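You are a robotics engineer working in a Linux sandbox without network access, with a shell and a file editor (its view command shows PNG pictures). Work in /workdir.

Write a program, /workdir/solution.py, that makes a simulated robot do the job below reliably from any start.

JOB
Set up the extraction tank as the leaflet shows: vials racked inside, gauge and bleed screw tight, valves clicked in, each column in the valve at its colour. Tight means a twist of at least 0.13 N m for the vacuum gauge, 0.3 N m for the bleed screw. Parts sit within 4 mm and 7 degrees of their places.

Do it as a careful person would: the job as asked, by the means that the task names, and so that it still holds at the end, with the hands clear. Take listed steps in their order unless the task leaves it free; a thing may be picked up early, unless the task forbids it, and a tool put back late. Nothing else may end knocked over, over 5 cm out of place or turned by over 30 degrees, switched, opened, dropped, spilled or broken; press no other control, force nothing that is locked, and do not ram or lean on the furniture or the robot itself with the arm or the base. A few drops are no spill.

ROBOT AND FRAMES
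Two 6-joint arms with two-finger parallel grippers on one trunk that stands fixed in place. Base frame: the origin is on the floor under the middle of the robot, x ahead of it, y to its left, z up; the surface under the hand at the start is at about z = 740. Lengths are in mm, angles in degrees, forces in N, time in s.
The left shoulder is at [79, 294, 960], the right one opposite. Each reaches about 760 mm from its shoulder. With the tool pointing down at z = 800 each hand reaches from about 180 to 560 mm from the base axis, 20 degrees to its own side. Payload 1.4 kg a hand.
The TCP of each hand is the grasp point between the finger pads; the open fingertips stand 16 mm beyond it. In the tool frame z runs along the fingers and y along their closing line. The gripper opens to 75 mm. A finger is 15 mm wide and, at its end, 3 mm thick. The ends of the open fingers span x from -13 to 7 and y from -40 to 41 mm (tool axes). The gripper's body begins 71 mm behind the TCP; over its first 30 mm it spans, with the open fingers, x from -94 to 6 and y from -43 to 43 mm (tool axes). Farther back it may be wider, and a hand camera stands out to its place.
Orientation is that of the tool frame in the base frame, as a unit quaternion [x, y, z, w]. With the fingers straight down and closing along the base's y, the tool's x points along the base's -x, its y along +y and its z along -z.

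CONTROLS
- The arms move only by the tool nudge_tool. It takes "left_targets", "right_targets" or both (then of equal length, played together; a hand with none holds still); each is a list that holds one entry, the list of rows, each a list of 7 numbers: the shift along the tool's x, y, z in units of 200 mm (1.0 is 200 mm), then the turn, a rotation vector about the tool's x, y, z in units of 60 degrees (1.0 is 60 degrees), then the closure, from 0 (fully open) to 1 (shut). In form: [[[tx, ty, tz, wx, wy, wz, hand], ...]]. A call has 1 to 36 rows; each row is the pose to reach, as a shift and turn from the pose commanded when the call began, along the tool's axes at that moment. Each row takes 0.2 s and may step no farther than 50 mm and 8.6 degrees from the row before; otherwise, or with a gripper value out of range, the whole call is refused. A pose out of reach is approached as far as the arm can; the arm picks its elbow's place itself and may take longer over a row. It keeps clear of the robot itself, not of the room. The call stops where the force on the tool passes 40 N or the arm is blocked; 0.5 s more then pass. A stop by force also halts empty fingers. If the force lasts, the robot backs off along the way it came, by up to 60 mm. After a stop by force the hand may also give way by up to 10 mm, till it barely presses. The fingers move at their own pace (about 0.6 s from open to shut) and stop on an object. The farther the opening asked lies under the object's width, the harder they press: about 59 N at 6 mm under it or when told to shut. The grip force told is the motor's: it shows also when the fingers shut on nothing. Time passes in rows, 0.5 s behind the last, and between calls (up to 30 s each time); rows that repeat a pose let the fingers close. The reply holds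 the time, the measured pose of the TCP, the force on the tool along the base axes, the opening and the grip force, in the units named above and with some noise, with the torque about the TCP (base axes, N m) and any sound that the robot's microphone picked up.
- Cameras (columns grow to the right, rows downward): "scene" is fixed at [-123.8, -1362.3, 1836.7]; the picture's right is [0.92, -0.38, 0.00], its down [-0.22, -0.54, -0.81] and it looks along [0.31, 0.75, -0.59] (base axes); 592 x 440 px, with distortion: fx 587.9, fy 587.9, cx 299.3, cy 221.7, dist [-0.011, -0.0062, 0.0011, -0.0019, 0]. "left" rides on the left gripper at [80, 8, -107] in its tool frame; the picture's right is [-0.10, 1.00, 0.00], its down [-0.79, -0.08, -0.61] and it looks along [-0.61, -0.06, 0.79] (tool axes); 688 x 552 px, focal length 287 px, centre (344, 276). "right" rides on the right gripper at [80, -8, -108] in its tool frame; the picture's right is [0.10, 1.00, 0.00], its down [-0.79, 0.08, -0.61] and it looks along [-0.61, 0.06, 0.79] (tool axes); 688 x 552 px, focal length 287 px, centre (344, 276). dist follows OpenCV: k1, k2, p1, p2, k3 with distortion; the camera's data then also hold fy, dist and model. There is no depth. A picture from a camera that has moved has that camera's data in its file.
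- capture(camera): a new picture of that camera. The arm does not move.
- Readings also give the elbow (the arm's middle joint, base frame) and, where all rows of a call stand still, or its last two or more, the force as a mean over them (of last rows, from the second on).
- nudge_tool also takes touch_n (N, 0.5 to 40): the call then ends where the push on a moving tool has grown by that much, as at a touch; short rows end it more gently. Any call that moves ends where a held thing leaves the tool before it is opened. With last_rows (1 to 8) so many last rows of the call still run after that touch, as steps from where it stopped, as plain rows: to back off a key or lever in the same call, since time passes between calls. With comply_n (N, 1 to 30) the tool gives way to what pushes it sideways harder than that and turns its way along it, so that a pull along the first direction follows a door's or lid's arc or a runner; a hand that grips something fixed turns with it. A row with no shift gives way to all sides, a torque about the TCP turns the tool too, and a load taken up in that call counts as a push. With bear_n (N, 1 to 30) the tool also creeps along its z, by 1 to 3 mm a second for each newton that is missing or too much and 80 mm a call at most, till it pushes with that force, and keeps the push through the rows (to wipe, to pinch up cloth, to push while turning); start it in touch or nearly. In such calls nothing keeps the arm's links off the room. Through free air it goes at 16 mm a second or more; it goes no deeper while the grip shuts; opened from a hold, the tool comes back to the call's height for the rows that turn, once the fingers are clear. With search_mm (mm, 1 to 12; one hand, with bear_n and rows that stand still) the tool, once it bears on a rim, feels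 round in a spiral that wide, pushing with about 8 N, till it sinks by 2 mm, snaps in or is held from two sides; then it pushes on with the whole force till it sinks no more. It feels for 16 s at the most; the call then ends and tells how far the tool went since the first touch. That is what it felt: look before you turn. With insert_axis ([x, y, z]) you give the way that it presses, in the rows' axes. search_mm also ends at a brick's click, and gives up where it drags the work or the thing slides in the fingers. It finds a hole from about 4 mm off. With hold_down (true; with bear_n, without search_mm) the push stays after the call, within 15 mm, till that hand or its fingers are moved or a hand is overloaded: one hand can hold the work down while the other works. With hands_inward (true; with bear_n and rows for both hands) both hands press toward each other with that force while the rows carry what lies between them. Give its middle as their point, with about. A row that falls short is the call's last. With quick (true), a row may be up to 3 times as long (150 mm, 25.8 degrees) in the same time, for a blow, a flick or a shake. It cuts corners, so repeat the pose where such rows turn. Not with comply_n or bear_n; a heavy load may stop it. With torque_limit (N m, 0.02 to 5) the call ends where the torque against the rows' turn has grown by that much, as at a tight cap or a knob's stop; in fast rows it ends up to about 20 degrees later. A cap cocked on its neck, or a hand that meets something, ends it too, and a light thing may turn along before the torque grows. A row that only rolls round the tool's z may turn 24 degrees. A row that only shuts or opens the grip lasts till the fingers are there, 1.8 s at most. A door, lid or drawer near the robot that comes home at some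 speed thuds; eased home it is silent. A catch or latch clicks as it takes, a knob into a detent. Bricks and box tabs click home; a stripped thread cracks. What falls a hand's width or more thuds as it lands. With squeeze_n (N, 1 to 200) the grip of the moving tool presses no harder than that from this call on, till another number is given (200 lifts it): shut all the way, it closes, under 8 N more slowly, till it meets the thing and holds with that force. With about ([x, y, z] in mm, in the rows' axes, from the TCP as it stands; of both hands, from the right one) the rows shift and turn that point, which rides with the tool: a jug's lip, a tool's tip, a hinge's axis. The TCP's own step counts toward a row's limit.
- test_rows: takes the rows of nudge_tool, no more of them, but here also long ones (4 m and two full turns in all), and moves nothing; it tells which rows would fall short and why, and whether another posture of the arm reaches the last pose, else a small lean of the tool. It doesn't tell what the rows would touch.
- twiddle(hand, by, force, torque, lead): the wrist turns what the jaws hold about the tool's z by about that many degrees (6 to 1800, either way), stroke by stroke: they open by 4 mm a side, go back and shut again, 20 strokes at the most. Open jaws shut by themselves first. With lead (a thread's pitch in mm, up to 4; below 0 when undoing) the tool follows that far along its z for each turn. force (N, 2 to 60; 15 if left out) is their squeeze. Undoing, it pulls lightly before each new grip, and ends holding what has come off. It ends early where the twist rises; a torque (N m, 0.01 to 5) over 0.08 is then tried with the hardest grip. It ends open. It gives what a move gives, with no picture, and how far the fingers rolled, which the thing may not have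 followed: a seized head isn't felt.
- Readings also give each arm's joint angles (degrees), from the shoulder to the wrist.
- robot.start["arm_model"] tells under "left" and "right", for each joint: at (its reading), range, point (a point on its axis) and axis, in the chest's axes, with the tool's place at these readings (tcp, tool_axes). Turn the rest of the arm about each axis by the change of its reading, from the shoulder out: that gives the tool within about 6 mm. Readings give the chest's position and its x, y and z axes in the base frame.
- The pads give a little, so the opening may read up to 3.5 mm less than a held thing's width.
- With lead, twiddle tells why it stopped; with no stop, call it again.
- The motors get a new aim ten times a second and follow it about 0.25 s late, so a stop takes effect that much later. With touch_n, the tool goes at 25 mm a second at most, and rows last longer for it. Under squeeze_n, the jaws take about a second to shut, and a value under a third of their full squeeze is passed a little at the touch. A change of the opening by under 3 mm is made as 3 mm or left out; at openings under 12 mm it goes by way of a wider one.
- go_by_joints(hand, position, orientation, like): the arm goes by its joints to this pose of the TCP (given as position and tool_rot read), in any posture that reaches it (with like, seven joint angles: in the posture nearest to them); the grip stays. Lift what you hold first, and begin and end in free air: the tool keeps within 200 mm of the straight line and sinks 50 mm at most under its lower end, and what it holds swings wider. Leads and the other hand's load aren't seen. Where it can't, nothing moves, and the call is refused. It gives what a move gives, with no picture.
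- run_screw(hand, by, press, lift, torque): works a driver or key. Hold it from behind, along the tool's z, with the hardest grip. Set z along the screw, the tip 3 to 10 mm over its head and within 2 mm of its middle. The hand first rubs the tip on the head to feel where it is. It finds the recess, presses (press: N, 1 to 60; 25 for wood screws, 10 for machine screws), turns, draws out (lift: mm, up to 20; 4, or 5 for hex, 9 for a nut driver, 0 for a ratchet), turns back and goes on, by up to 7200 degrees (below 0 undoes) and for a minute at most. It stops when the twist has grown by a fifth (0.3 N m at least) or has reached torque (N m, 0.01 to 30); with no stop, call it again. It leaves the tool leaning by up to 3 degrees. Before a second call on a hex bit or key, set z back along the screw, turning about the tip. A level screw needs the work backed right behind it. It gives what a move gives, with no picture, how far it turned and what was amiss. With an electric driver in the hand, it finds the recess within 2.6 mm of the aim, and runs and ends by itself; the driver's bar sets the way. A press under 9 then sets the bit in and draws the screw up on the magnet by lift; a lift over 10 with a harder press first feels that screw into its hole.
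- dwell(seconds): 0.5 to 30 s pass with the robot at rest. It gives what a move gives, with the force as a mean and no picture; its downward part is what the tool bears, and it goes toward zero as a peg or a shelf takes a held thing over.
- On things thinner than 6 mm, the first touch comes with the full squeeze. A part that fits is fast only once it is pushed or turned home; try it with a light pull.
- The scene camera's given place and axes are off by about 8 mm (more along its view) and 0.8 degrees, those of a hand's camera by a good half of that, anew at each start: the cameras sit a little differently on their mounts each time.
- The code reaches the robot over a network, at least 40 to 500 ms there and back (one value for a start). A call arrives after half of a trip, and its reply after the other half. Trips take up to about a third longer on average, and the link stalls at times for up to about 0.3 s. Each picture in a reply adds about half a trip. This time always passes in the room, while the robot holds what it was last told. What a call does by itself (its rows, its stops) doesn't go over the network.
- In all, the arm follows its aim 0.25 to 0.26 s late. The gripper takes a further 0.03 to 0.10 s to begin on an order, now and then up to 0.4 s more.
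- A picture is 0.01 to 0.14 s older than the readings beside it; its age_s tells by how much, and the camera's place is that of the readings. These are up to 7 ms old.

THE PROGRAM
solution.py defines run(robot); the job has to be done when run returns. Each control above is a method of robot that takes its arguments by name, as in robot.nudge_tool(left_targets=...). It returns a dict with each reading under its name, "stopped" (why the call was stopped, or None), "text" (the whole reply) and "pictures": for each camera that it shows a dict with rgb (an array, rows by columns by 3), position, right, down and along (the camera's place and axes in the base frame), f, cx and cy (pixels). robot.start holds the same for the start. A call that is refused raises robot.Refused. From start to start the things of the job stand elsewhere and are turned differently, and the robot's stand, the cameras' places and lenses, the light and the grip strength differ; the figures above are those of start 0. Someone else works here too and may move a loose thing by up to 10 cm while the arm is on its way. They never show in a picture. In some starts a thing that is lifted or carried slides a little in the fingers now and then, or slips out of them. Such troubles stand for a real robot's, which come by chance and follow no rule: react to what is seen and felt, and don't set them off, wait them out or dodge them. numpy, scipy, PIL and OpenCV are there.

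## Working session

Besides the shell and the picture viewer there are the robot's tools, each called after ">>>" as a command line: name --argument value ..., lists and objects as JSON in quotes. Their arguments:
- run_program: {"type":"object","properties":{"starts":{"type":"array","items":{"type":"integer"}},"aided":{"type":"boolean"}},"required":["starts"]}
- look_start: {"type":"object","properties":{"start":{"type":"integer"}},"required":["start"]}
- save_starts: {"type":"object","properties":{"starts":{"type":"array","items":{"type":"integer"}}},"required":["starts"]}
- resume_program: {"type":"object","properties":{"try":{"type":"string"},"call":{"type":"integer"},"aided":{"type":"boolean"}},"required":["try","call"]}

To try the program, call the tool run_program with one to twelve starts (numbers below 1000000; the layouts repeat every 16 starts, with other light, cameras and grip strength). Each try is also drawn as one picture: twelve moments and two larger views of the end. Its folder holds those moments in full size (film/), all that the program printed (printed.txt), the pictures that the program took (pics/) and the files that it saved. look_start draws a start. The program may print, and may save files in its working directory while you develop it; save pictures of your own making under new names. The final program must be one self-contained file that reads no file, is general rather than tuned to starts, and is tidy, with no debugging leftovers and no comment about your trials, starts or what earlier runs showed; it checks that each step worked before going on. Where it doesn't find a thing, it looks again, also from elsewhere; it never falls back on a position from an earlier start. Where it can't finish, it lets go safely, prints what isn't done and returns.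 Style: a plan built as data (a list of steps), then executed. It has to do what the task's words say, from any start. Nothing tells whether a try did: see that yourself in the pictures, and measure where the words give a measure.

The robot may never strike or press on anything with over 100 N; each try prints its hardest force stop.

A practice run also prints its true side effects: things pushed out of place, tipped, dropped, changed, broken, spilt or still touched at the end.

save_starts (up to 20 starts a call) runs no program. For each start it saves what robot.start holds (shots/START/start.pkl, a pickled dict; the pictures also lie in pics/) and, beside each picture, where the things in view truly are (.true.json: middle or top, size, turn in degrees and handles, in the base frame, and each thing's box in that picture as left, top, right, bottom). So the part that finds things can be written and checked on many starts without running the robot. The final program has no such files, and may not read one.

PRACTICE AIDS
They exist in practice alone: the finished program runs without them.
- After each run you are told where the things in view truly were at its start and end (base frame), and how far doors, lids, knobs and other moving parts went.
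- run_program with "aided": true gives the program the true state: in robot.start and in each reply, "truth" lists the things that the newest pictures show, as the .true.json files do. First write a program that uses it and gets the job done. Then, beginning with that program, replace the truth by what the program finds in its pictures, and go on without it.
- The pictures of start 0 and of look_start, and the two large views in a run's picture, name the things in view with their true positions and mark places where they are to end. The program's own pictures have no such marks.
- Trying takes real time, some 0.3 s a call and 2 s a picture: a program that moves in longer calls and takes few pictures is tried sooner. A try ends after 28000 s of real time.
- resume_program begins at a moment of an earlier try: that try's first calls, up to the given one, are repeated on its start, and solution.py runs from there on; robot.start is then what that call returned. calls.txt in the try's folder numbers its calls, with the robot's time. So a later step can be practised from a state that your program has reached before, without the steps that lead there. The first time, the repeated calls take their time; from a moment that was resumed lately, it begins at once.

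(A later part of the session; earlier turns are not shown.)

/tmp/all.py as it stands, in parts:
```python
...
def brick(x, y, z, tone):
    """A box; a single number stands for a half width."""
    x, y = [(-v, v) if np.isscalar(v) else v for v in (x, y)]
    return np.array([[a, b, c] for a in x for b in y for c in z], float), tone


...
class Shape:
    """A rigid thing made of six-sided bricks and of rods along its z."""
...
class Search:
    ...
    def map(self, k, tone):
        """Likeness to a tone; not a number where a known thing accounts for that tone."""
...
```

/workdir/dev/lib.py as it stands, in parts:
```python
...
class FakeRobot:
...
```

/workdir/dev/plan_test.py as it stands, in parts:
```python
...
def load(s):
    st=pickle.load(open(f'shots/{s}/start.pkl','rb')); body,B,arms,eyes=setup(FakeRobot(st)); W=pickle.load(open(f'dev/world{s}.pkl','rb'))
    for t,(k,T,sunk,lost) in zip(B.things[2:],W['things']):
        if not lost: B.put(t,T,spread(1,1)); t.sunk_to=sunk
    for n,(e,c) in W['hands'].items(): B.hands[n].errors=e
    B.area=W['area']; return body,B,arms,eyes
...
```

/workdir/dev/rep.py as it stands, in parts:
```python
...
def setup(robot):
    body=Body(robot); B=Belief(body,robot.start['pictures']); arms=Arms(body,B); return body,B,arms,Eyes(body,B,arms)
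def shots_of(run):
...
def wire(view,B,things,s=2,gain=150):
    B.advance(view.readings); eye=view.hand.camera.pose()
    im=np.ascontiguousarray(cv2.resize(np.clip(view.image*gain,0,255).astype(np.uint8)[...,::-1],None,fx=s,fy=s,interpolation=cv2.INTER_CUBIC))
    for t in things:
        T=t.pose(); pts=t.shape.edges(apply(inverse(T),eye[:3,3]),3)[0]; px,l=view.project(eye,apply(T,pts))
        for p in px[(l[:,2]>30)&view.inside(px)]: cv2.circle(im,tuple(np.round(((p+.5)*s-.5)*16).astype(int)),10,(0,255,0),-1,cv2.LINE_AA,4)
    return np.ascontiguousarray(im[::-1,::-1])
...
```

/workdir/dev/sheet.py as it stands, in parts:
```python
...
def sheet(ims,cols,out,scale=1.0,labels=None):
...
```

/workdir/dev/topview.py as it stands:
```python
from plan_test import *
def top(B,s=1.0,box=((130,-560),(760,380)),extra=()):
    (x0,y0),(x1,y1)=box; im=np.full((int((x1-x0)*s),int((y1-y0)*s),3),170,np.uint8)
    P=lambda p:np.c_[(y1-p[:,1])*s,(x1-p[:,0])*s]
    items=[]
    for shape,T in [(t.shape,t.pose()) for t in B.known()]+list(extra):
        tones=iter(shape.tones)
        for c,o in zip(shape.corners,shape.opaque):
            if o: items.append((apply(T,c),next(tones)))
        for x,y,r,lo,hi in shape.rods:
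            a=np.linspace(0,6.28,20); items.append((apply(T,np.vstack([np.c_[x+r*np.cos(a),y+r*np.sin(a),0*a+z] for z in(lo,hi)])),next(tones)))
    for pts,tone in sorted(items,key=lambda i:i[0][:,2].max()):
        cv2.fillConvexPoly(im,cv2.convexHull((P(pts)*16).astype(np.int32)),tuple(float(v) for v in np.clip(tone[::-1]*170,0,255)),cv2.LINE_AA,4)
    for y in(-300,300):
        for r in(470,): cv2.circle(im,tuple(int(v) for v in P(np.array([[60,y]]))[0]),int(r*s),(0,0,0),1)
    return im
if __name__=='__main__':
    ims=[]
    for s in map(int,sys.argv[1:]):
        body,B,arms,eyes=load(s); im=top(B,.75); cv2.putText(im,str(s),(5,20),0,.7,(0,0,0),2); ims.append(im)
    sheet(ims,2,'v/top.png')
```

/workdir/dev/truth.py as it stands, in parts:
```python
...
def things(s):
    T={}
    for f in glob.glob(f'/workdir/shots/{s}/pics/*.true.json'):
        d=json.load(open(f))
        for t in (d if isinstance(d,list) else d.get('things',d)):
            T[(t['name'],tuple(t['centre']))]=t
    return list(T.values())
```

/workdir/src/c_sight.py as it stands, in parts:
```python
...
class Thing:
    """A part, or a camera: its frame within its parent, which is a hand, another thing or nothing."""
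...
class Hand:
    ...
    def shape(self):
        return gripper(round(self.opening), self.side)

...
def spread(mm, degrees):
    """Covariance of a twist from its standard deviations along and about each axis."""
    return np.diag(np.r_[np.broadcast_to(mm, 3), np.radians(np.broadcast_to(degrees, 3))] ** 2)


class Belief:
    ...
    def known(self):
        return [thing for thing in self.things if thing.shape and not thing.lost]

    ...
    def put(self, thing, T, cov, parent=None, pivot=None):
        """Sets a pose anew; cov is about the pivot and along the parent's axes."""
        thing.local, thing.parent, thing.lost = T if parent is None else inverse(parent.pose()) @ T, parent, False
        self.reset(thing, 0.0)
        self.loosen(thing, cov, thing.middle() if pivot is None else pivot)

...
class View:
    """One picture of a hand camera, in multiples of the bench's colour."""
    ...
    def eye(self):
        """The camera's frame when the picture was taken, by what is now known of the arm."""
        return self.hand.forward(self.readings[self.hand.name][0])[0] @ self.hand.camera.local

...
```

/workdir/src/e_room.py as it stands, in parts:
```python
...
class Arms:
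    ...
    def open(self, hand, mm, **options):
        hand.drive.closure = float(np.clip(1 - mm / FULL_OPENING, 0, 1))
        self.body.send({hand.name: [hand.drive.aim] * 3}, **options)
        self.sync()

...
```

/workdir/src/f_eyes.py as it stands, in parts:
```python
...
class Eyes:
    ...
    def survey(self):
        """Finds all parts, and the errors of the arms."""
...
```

```bash
cd /workdir && export OPENBLAS_NUM_THREADS=1 && for s in 15 4 14; do echo == $s; grep -E " plan |bench at|drawn|FAILED|PRINT" /tmp/dry$s.txt | cut -c11-150 | grep -v "plan vial"; done; echo == 2;  grep -E " plan |bench at|drawn|FAILED|PRINT" /tmp/dry2.txt | cut -c11-150 | grep -v "plan vial"|head -14; echo == 8; grep -B4 PRINT /tmp/dry8.txt | cut -c11-150|head -14; python dev/topview.py 2 3 8 13
```

```text
== 15
   bench at 276 False
   bench at 292 True
  plan rack [360.  -68.7 774.6] axis [0. 0. 1.] right a0 w28 [ 0.  0. 48.] cost 0.4  0.0s
  plan lid [496.9 -92.6 758.7] axis [0. 0. 1.] right a0 w30 [ 2.  0. 25.] cost 0.5  0.0s
  drawn [621.3 -75.9 741. ] -> [482.  -76.1 741. ] goal [482.  -75.9 741. ] yaw 90.0
  plan rack [307.9 -68.7 771.7] axis [0. 0. 1.] right a12 w28 [ 0.  0. 48.] cost 7.1  0.1s
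  plan lid [382.9 -92.6 755.5] axis [ 0. -0.  1.] right a0 w30 [ 2.  0. 25.] cost 0.4  0.0s
  drawn [482.  -76.1 741. ] -> [412.  -76.2 741. ] goal [412.  -76.1 741. ] yaw 90.0
  plan lid [312.9 -92.6 755.5] axis [0. 0. 1.] right a0 w30 [ 2.  0. 25.] cost 0.4  0.0s
  plan gauge [ 356.3 -354.4  756.6] axis [0. 0. 1.] right a15 w40 [ 0.  0. 25.] cost 0.1  0.5s
  plan screw [ 463.  -400.7  752.6] axis [-0.  0.  1.] right a15 w26 [ 0.   0.  20.5] cost 0.1  0.5s
  plan valve [468.2 119.  760.6] axis [-0.  0.  1.] left a15 w14 [ 0.8  0.  30.4] cost 1.1  0.9s
  plan valve [516.4 118.8 760.8] axis [-0.  0.  1.] left a15 w14 [ 0.8  0.  30.4] cost 1.6  1.1s
  plan valve [387.9 151.7 746.4] axis [ 0.8 -0.6  0. ] left a90 w14 [-4.5  0.  27.5] cost 11.7  17.7s
  plan valve [475.1  88.1 745.9] axis [ 0.9 -0.5 -0. ] left a90 w14 [-4.5  0.  27.5] cost 8.7  0.7s
  plan valve [634.6 102.5 747. ] axis [-1.   0.1  0.1] left a-45 w14 [ 4.6  0.  27.3] cost 7.5  2.0s
  plan purple [468.8 191.4 780.7] axis [-0. -0.  1.] left a55 w15 [ 0.  0. 32.] cost 1.7  1.5s
  plan blue [545.5 247.8 774.8] axis [0. 0. 1.] left a30 w15 [ 0.  0. 60.] cost 3.2  1.9s
  plan green [533.8 142.5 758.8] axis [ 0.2 -0.9  0.5] left a75 w15 [-3.8  0.  63.1] cost 5.5  1.3s
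  plan yellow [359.3 255.5 774.6] axis [-0.  0.  1.] right a55 w15 [ 0.  0. 32.] cost 1.9  1.4s
  plan red [626.8 234.4 774.7] axis [ 0. -0.  1.] left a45 w15 [ 0.  0. 60.] cost 5.5  2.4s
 PRINT clock 0 pics 0 cpu 53
== 4
  plan lid [ 383.2 -222.3  758.7] axis [0. 0. 1.] right a0 w30 [-2.  0. 25.] cost 0.6  0.0s
  drawn [ 493.1 -219.4  741. ] -> [ 470.  -219.5  741. ] goal [ 470.  -219.4  741. ] yaw -90.0
  plan rack [ 259.8 -232.5  774.5] axis [-0.  0.  1.] right a0 w28 [ 0.  0. 48.] cost 5.4  0.3s
  plan lid [ 370.9 -222.3  755.5] axis [0. 0. 1.] right a0 w30 [-2.  0. 25.] cost 0.6  0.0s
  drawn [ 470.  -219.5  741. ] -> [ 400.  -234.6  741. ] goal [ 400.  -234.5  741. ] yaw -90.0
  plan lid [ 300.9 -222.3  755.5] axis [0. 0. 1.] right a0 w30 [-2.  0. 25.] cost 0.6  0.0s
  plan gauge [ 413.7 -578.7  756.1] axis [ 0. -0.  1.] right a15 w40 [ 0.  0. 25.] cost 0.2  0.4s
  plan screw [ 510.4 -523.9  752.8] axis [0. 0. 1.] right a15 w26 [ 0.   0.  20.5] cost 0.1  0.4s
  plan valve [356.5 -31.8 760.5] axis [-0.  0.  1.] right a0 w14 [ 0.   0.  25.5] cost 0.8  0.8s
  plan valve [452.9 -31.8 760.1] axis [-0.  0.  1.] right a0 w14 [ 0.   0.  25.5] cost 0.7  0.7s
  plan valve [210.2 -26.7 746.1] axis [-0.7 -0.7  0. ] right a-105 w14 [ 3.8  0.  22.4] cost 12.3 STOP [ 275.7 -108.6  747.2] 19.9s
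  plan valve [ 275.6 -124.7  744.2] axis [ 0. -1.  0.] right a55 w14 [-2.5  0.  29.7] cost 5.0  2.9s
  plan valve [386.8 -64.9 745.4] axis [-0.9  0.3  0. ] left a-45 w14 [ 4.6  0.  27.3] cost 18.1 STOP [356.1 -31.7 745.2] 23.9s
  plan valve [356.1 -31.7 761.3] axis [0. 0. 1.] right a0 w14 [ 0.   0.  25.5] cost 0.5  0.7s
  plan valve [399.8  84.3 745.1] axis [ 1.   0.2 -0. ] left a90 w14 [-4.5  0.  27.5] cost 10.3  1.9s
  plan red [436.9 126.2 774.4] axis [-0. -0.  1.] right a30 w15 [ 0.  0. 60.] cost 3.0  1.6s
  plan yellow [233.3 106.5 774.6] axis [-0. -0.  1.] right a-15 w15 [ 0.  0. 32.] cost 2.3  1.5s
  plan green [529.9 113.7 774.6] axis [-0. -0.  1.] right a55 w15 [ 0.  0. 32.] cost 2.8  1.5s
  plan blue [365.  125.5 775. ] axis [-0. -0.  1.] right a-15 w15 [ 0.  0. 32.] cost 2.4  1.5s
  plan purple [356.9  40.7 780.6] axis [0. 0. 1.] right a-15 w15 [ 0.  0. 32.] cost 2.3  1.5s
 PRINT clock 0 pics 0 cpu 189
== 14
   bench at 276 False
   bench at 292 False
  plan rack [ 391.6 -182.2  774.5] axis [-0.  0.  1.] right a0 w28 [ 0.  0. 48.] cost 0.6  0.0s
  plan lid [ 487.4 -171.2  758.7] axis [0. 0. 1.] right a0 w30 [-2.  0. 25.] cost 0.6  0.0s
  plan valve [548.9 -58.  745.7] axis [ 0.9 -0.3 -0. ] right a90 w32 [-4.9  0.8 16.1] cost 14.8 STOP [ 637.4 -372.6  747.2] 10.3s
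  drawn [ 646.8 -167.6  740.9] -> [ 509.  -172.7  740.9] goal [ 509.  -172.6  740.9] yaw -90.0
  plan rack [ 332.5 -182.5  771.7] axis [0. 0. 1.] right a0 w28 [ 0.  0. 48.] cost 6.9  0.3s
   bench at 280 False
   bench at 296 False
  plan lid [ 409.9 -171.5  755.5] axis [0. 0. 1.] right a0 w30 [-2.  0. 25.] cost 0.6  0.0s
  drawn [ 509.  -172.7  740.9] -> [ 436.  -172.8  740.9] goal [ 436.  -172.7  740.9] yaw -90.0
  plan lid [ 337.5 -171.7  755.5] axis [0. 0. 1.] right a0 w30 [-2.  0. 25.] cost 0.6  0.0s
  plan gauge [ 412.4 -478.1  756.5] axis [-0.  0.  1.] right a15 w40 [ 0.  0. 25.] cost 0.1  0.5s
  plan screw [ 497.7 -453.6  752.6] axis [-0. -0.  1.] right a15 w26 [ 0.   0.  20.5] cost 0.0  0.5s
  plan valve [604.4  26.3 760.2] axis [-0.  0.  1.] right a45 w14 [ 0.   0.  25.5] cost 2.2  1.2s
  plan valve [339.5  37.7 746. ] axis [-0.1 -1.  -0. ] left a90 w14 [-4.5  0.  27.5] cost 4.7  3.1s
  plan valve [385.3  48.7 745.8] axis [-0.7  0.7  0. ] right a82 w14 [-4.2  0.  28.1] cost 10.9  2.7s
  plan valve [510.8 -13.2 745.2] axis [-1. -0.  0.] left a-75 w14 [ 4.9  0.  24.7] cost 14.9 STOP [349.4  12.7 747.2] 18.0s
  plan valve [338.   24.2 744.2] axis [-0.7  0.7  0. ] right a55 w14 [-2.5  0.  29.7] cost 4.6  1.2s
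  plan valve [ 626.  -384.   743.9] axis [-0.7 -0.7  0. ] right a-45 w14 [ 4.6  0.  27.3] cost 8.3 STOP [363.8  91.3 745.1] 8.5s
  plan valve [363.8  91.3 761.2] axis [-0. -0.  1.] right a15 w14 [ 0.   0.  25.5] cost 0.7  0.7s
  plan red [521.1 115.8 774.7] axis [-0. -0.  1.] right a55 w15 [ 0.  0. 32.] cost 2.5  1.6s
  plan yellow [363.8 171.1 774.6] axis [-0. -0.  1.] right a55 w15 [ 0.  0. 32.] cost 2.0  1.4s
  plan green [594.4 144.2 774.2] axis [-0. -0.  1.] right a55 w15 [ 0.  0. 60.] cost 4.0  2.0s
  plan blue [469.2 162.6 774.9] axis [-0. -0.  1.] right a55 w15 [ 0.  0. 32.] cost 2.5  1.5s
  plan purple [460.6  91.5 780.7] axis [-0.  0.  1.] right a55 w15 [ 0.  0. 32.] cost 2.2  1.4s
 PRINT clock 0 pics 0 cpu 81
== 2
  plan rack [235.9 -11.4 774.7] axis [0. 0. 1.] right a-12 w28 [17.  0. 48.] cost 9.6  0.1s
  plan lid [330.7 -29.3 758.8] axis [0. 0. 1.] left a0 w30 [ 2.  0. 25.] cost 0.4  0.0s
  plan valve [375.3 134.1 745.8] axis [ 0.9 -0.5 -0. ] right a90 w32 [-4.9  0.8 16.1] cost 14.1 STOP [ 457.4 -304.1  747.2] 14.2s
  drawn [475.3 -16.2 740.9] -> [400.  -16.3 740.9] goal [400.  -16.2 740.9] yaw 90.0
  plan lid [300.9 -29.3 755.5] axis [ 0. -0.  1.] right a0 w30 [-2.  0. 25.] cost 0.9  0.0s
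  plan gauge [ 384.5 -373.6  756.3] axis [0. 0. 1.] right a30 w40 [ 0.  0. 25.] cost 0.4  0.4s
  plan screw [ 359.5 -266.5  752.8] axis [-0. -0.  1.] right a15 w26 [ 0.   0.  20.5] cost 0.1  0.4s
  plan valve [252.8 171.2 761.2] axis [-0. -0.  1.] left a0 w14 [ 0.   0.  25.5] cost 0.7  0.7s
 FAILED no hand can bring the valve to its place
 PRINT FAILED ('click_valve', 1) no hand can bring the valve to its place
 FAILED no hand can bring the valve to its place
 PRINT FAILED ('click_valve', 2) no hand can bring the valve to its place
 FAILED no hand can bring the valve to its place
 PRINT FAILED ('click_valve', 3) no hand can bring the valve to its place
== 8
   look r 
  brought valve [-0. -0.  0.] lean 0.0
 STEP ('click_valve', 1)
  plan valve [339.4  73.4 745.8] axis [-0.9 -0.4  0. ] left a55 w14 [-2.5  0.  29.7] cost 5.0  4.7s
 PRINT Trying again, since there is no clear way for the left hand.

   look r 
   straddle (251 39 755 y-270 p-15) err [ 0. -0.  0.] open 28
   grasp 14.4/14.4 0N
   look r  shift [0. 0. 0.] 0.0deg
 PRINT Trying again, since there is no clear way for the right hand.

 final yellow [-34.    0.   38.6] [-0.  0. 57.]
 final green [-0.   0.  38.6] [-0.  0. 57.]
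```

View /workdir/v/top.png

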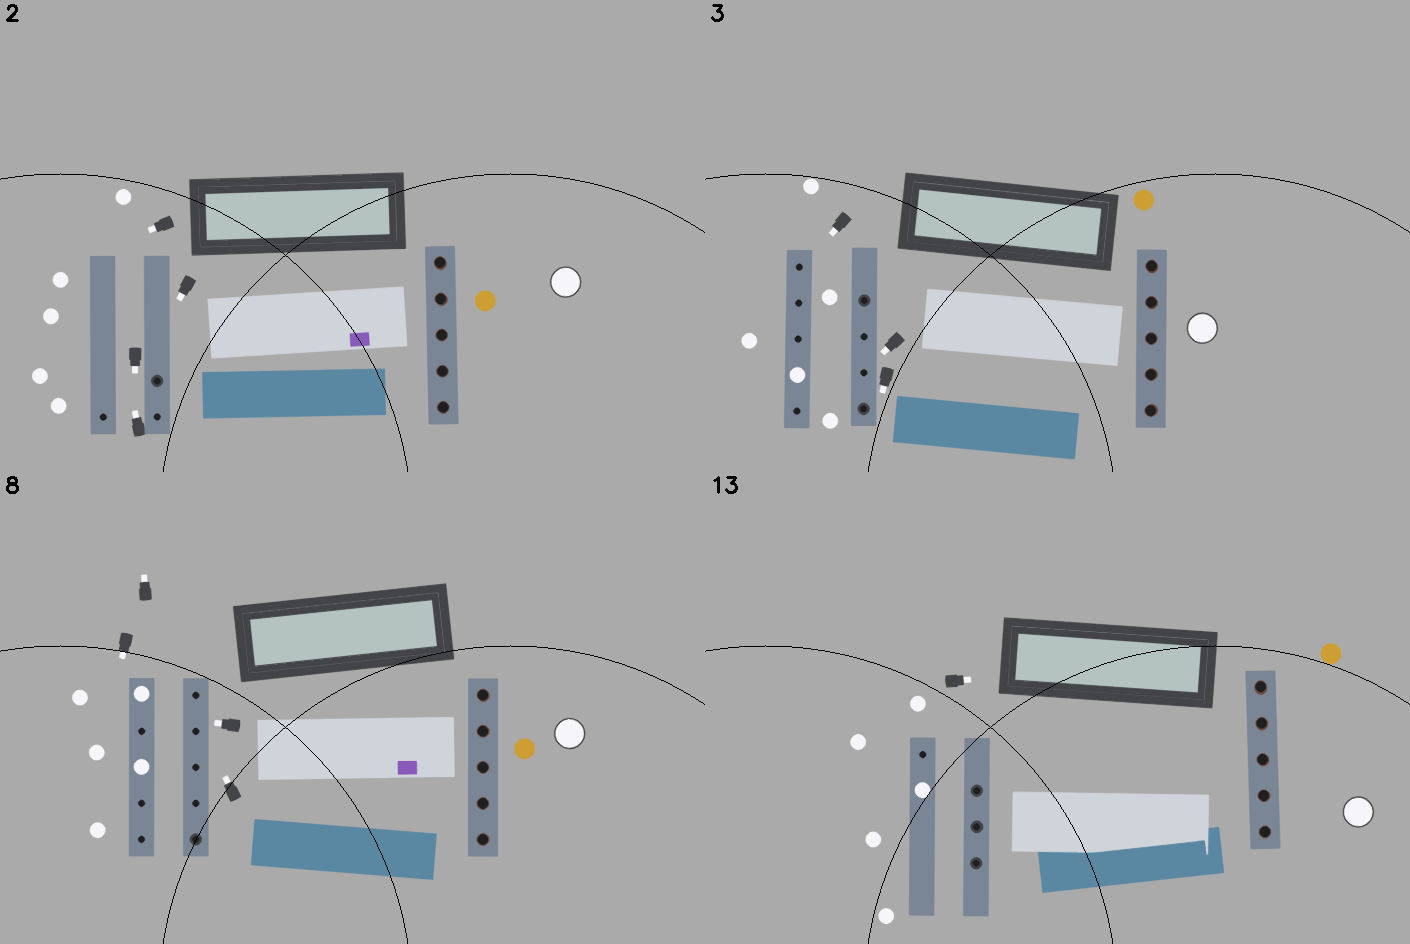

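```bash
cd /workdir && export OPENBLAS_NUM_THREADS=1 && cp runs/009_start13/survey.pkl dev/world13.pkl && cat > dev/svshow.py <<'E'
"""svshow.py run k,k,.. [scale]: survey pictures with the surveyed world and the trunk drawn in"""
from plan_test import *
run=sys.argv[1]; start,S=shots_of(run); body,B,arms,eyes=setup(FakeRobot(start)); W=pickle.load(open(f'runs/{run}/survey.pkl','rb'))
for t,(k,T,sunk,lost) in zip(B.things[2:],W['things']):
    if not lost: B.put(t,T,spread(1,1)); t.sunk_to=sunk
for n,(e,c) in W['hands'].items(): B.hands[n].errors=e; B.hands[n].camera.local=c
tr=Thing('x',None); tr.shape=Shape(brick((-65,158),428,(780,850),'black')); tr.local=np.eye(4)
s=float(sys.argv[3]) if len(sys.argv)>3 else 1; ims=[]
for k in map(int,sys.argv[2].split(',')):
    n,p,r=S[k]; ims.append(wire(View(B,B.hands[n],p,r),B,B.known()+[tr],s))
sheet(ims,max(1,int(1500//ims[0].shape[1])),'v/a.png')
E
python dev/svshow.py 009_start2 3,9,13,14,15,16 .72; cp v/a.png v/b.png; python dev/svshow.py 009_start13 0,3,6,9 .54
```

```text
(no output)
```

View /workdir/v/b.png

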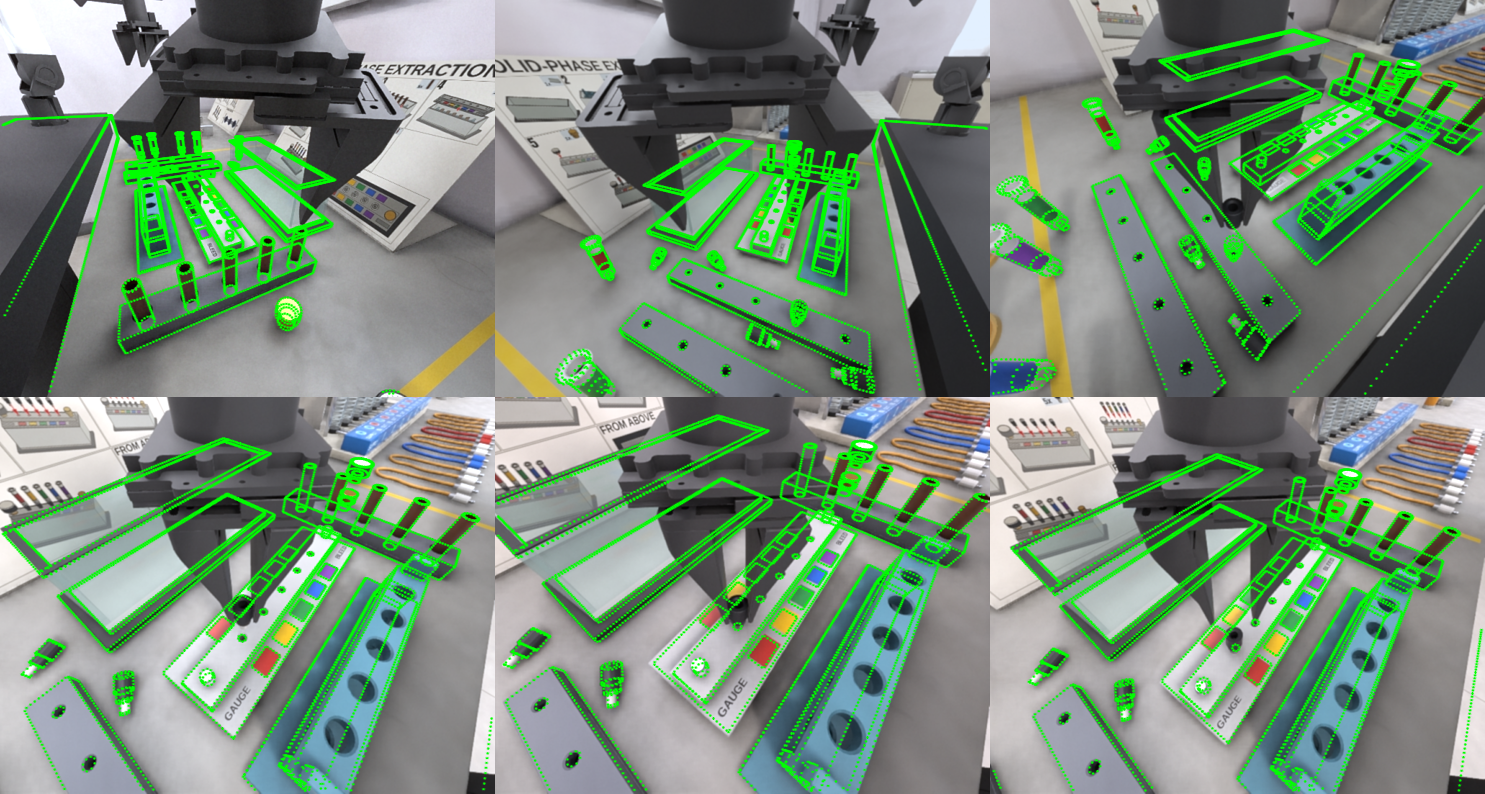

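View /workdir/v/a.png

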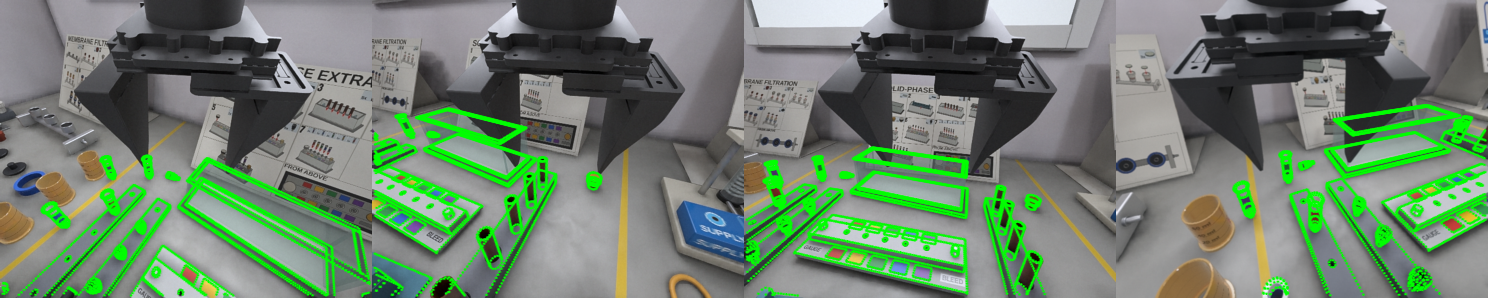

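```bash
cd /workdir && wc -l src/*.py dev/*.py
```

```text
   286 src/a_motion.py
   185 src/b_shapes.py
   460 src/c_sight.py
   222 src/d_search.py
   138 src/e_room.py
   220 src/f_eyes.py
   193 src/g_grips.py
   418 src/h_hands.py
   122 src/i_job.py
    16 dev/ba.py
    76 dev/ba2.py
    46 dev/ba3.py
    42 dev/base0.py
    34 dev/base1.py
    34 dev/cal.py
    11 dev/calls.py
    71 dev/dims.py
    58 dev/dims2.py
    47 dev/dry.py
    10 dev/edge.py
    21 dev/evalfit.py
    30 dev/exp6.py
    27 dev/exp8.py
     3 dev/exp9.py
    34 dev/exp_head.py
    20 dev/expcal.py
    64 dev/fingers.py
    34 dev/fitk.py
    13 dev/gt.py
    33 dev/gt7.py
    86 dev/head.py
    28 dev/kfit.py
    26 dev/kfit2.py
    43 dev/kin.py
    31 dev/lib.py
    38 dev/pick.py
    29 dev/plan_test.py
    14 dev/plot.py
    52 dev/rep.py
    15 dev/sheet.py
    19 dev/show.py
    43 dev/srch.py
    17 dev/stiff.py
    23 dev/sv.py
    11 dev/svshow.py
    10 dev/t.py
    21 dev/topview.py
     8 dev/truth.py
    11 dev/zoom.py
  3493 total
```

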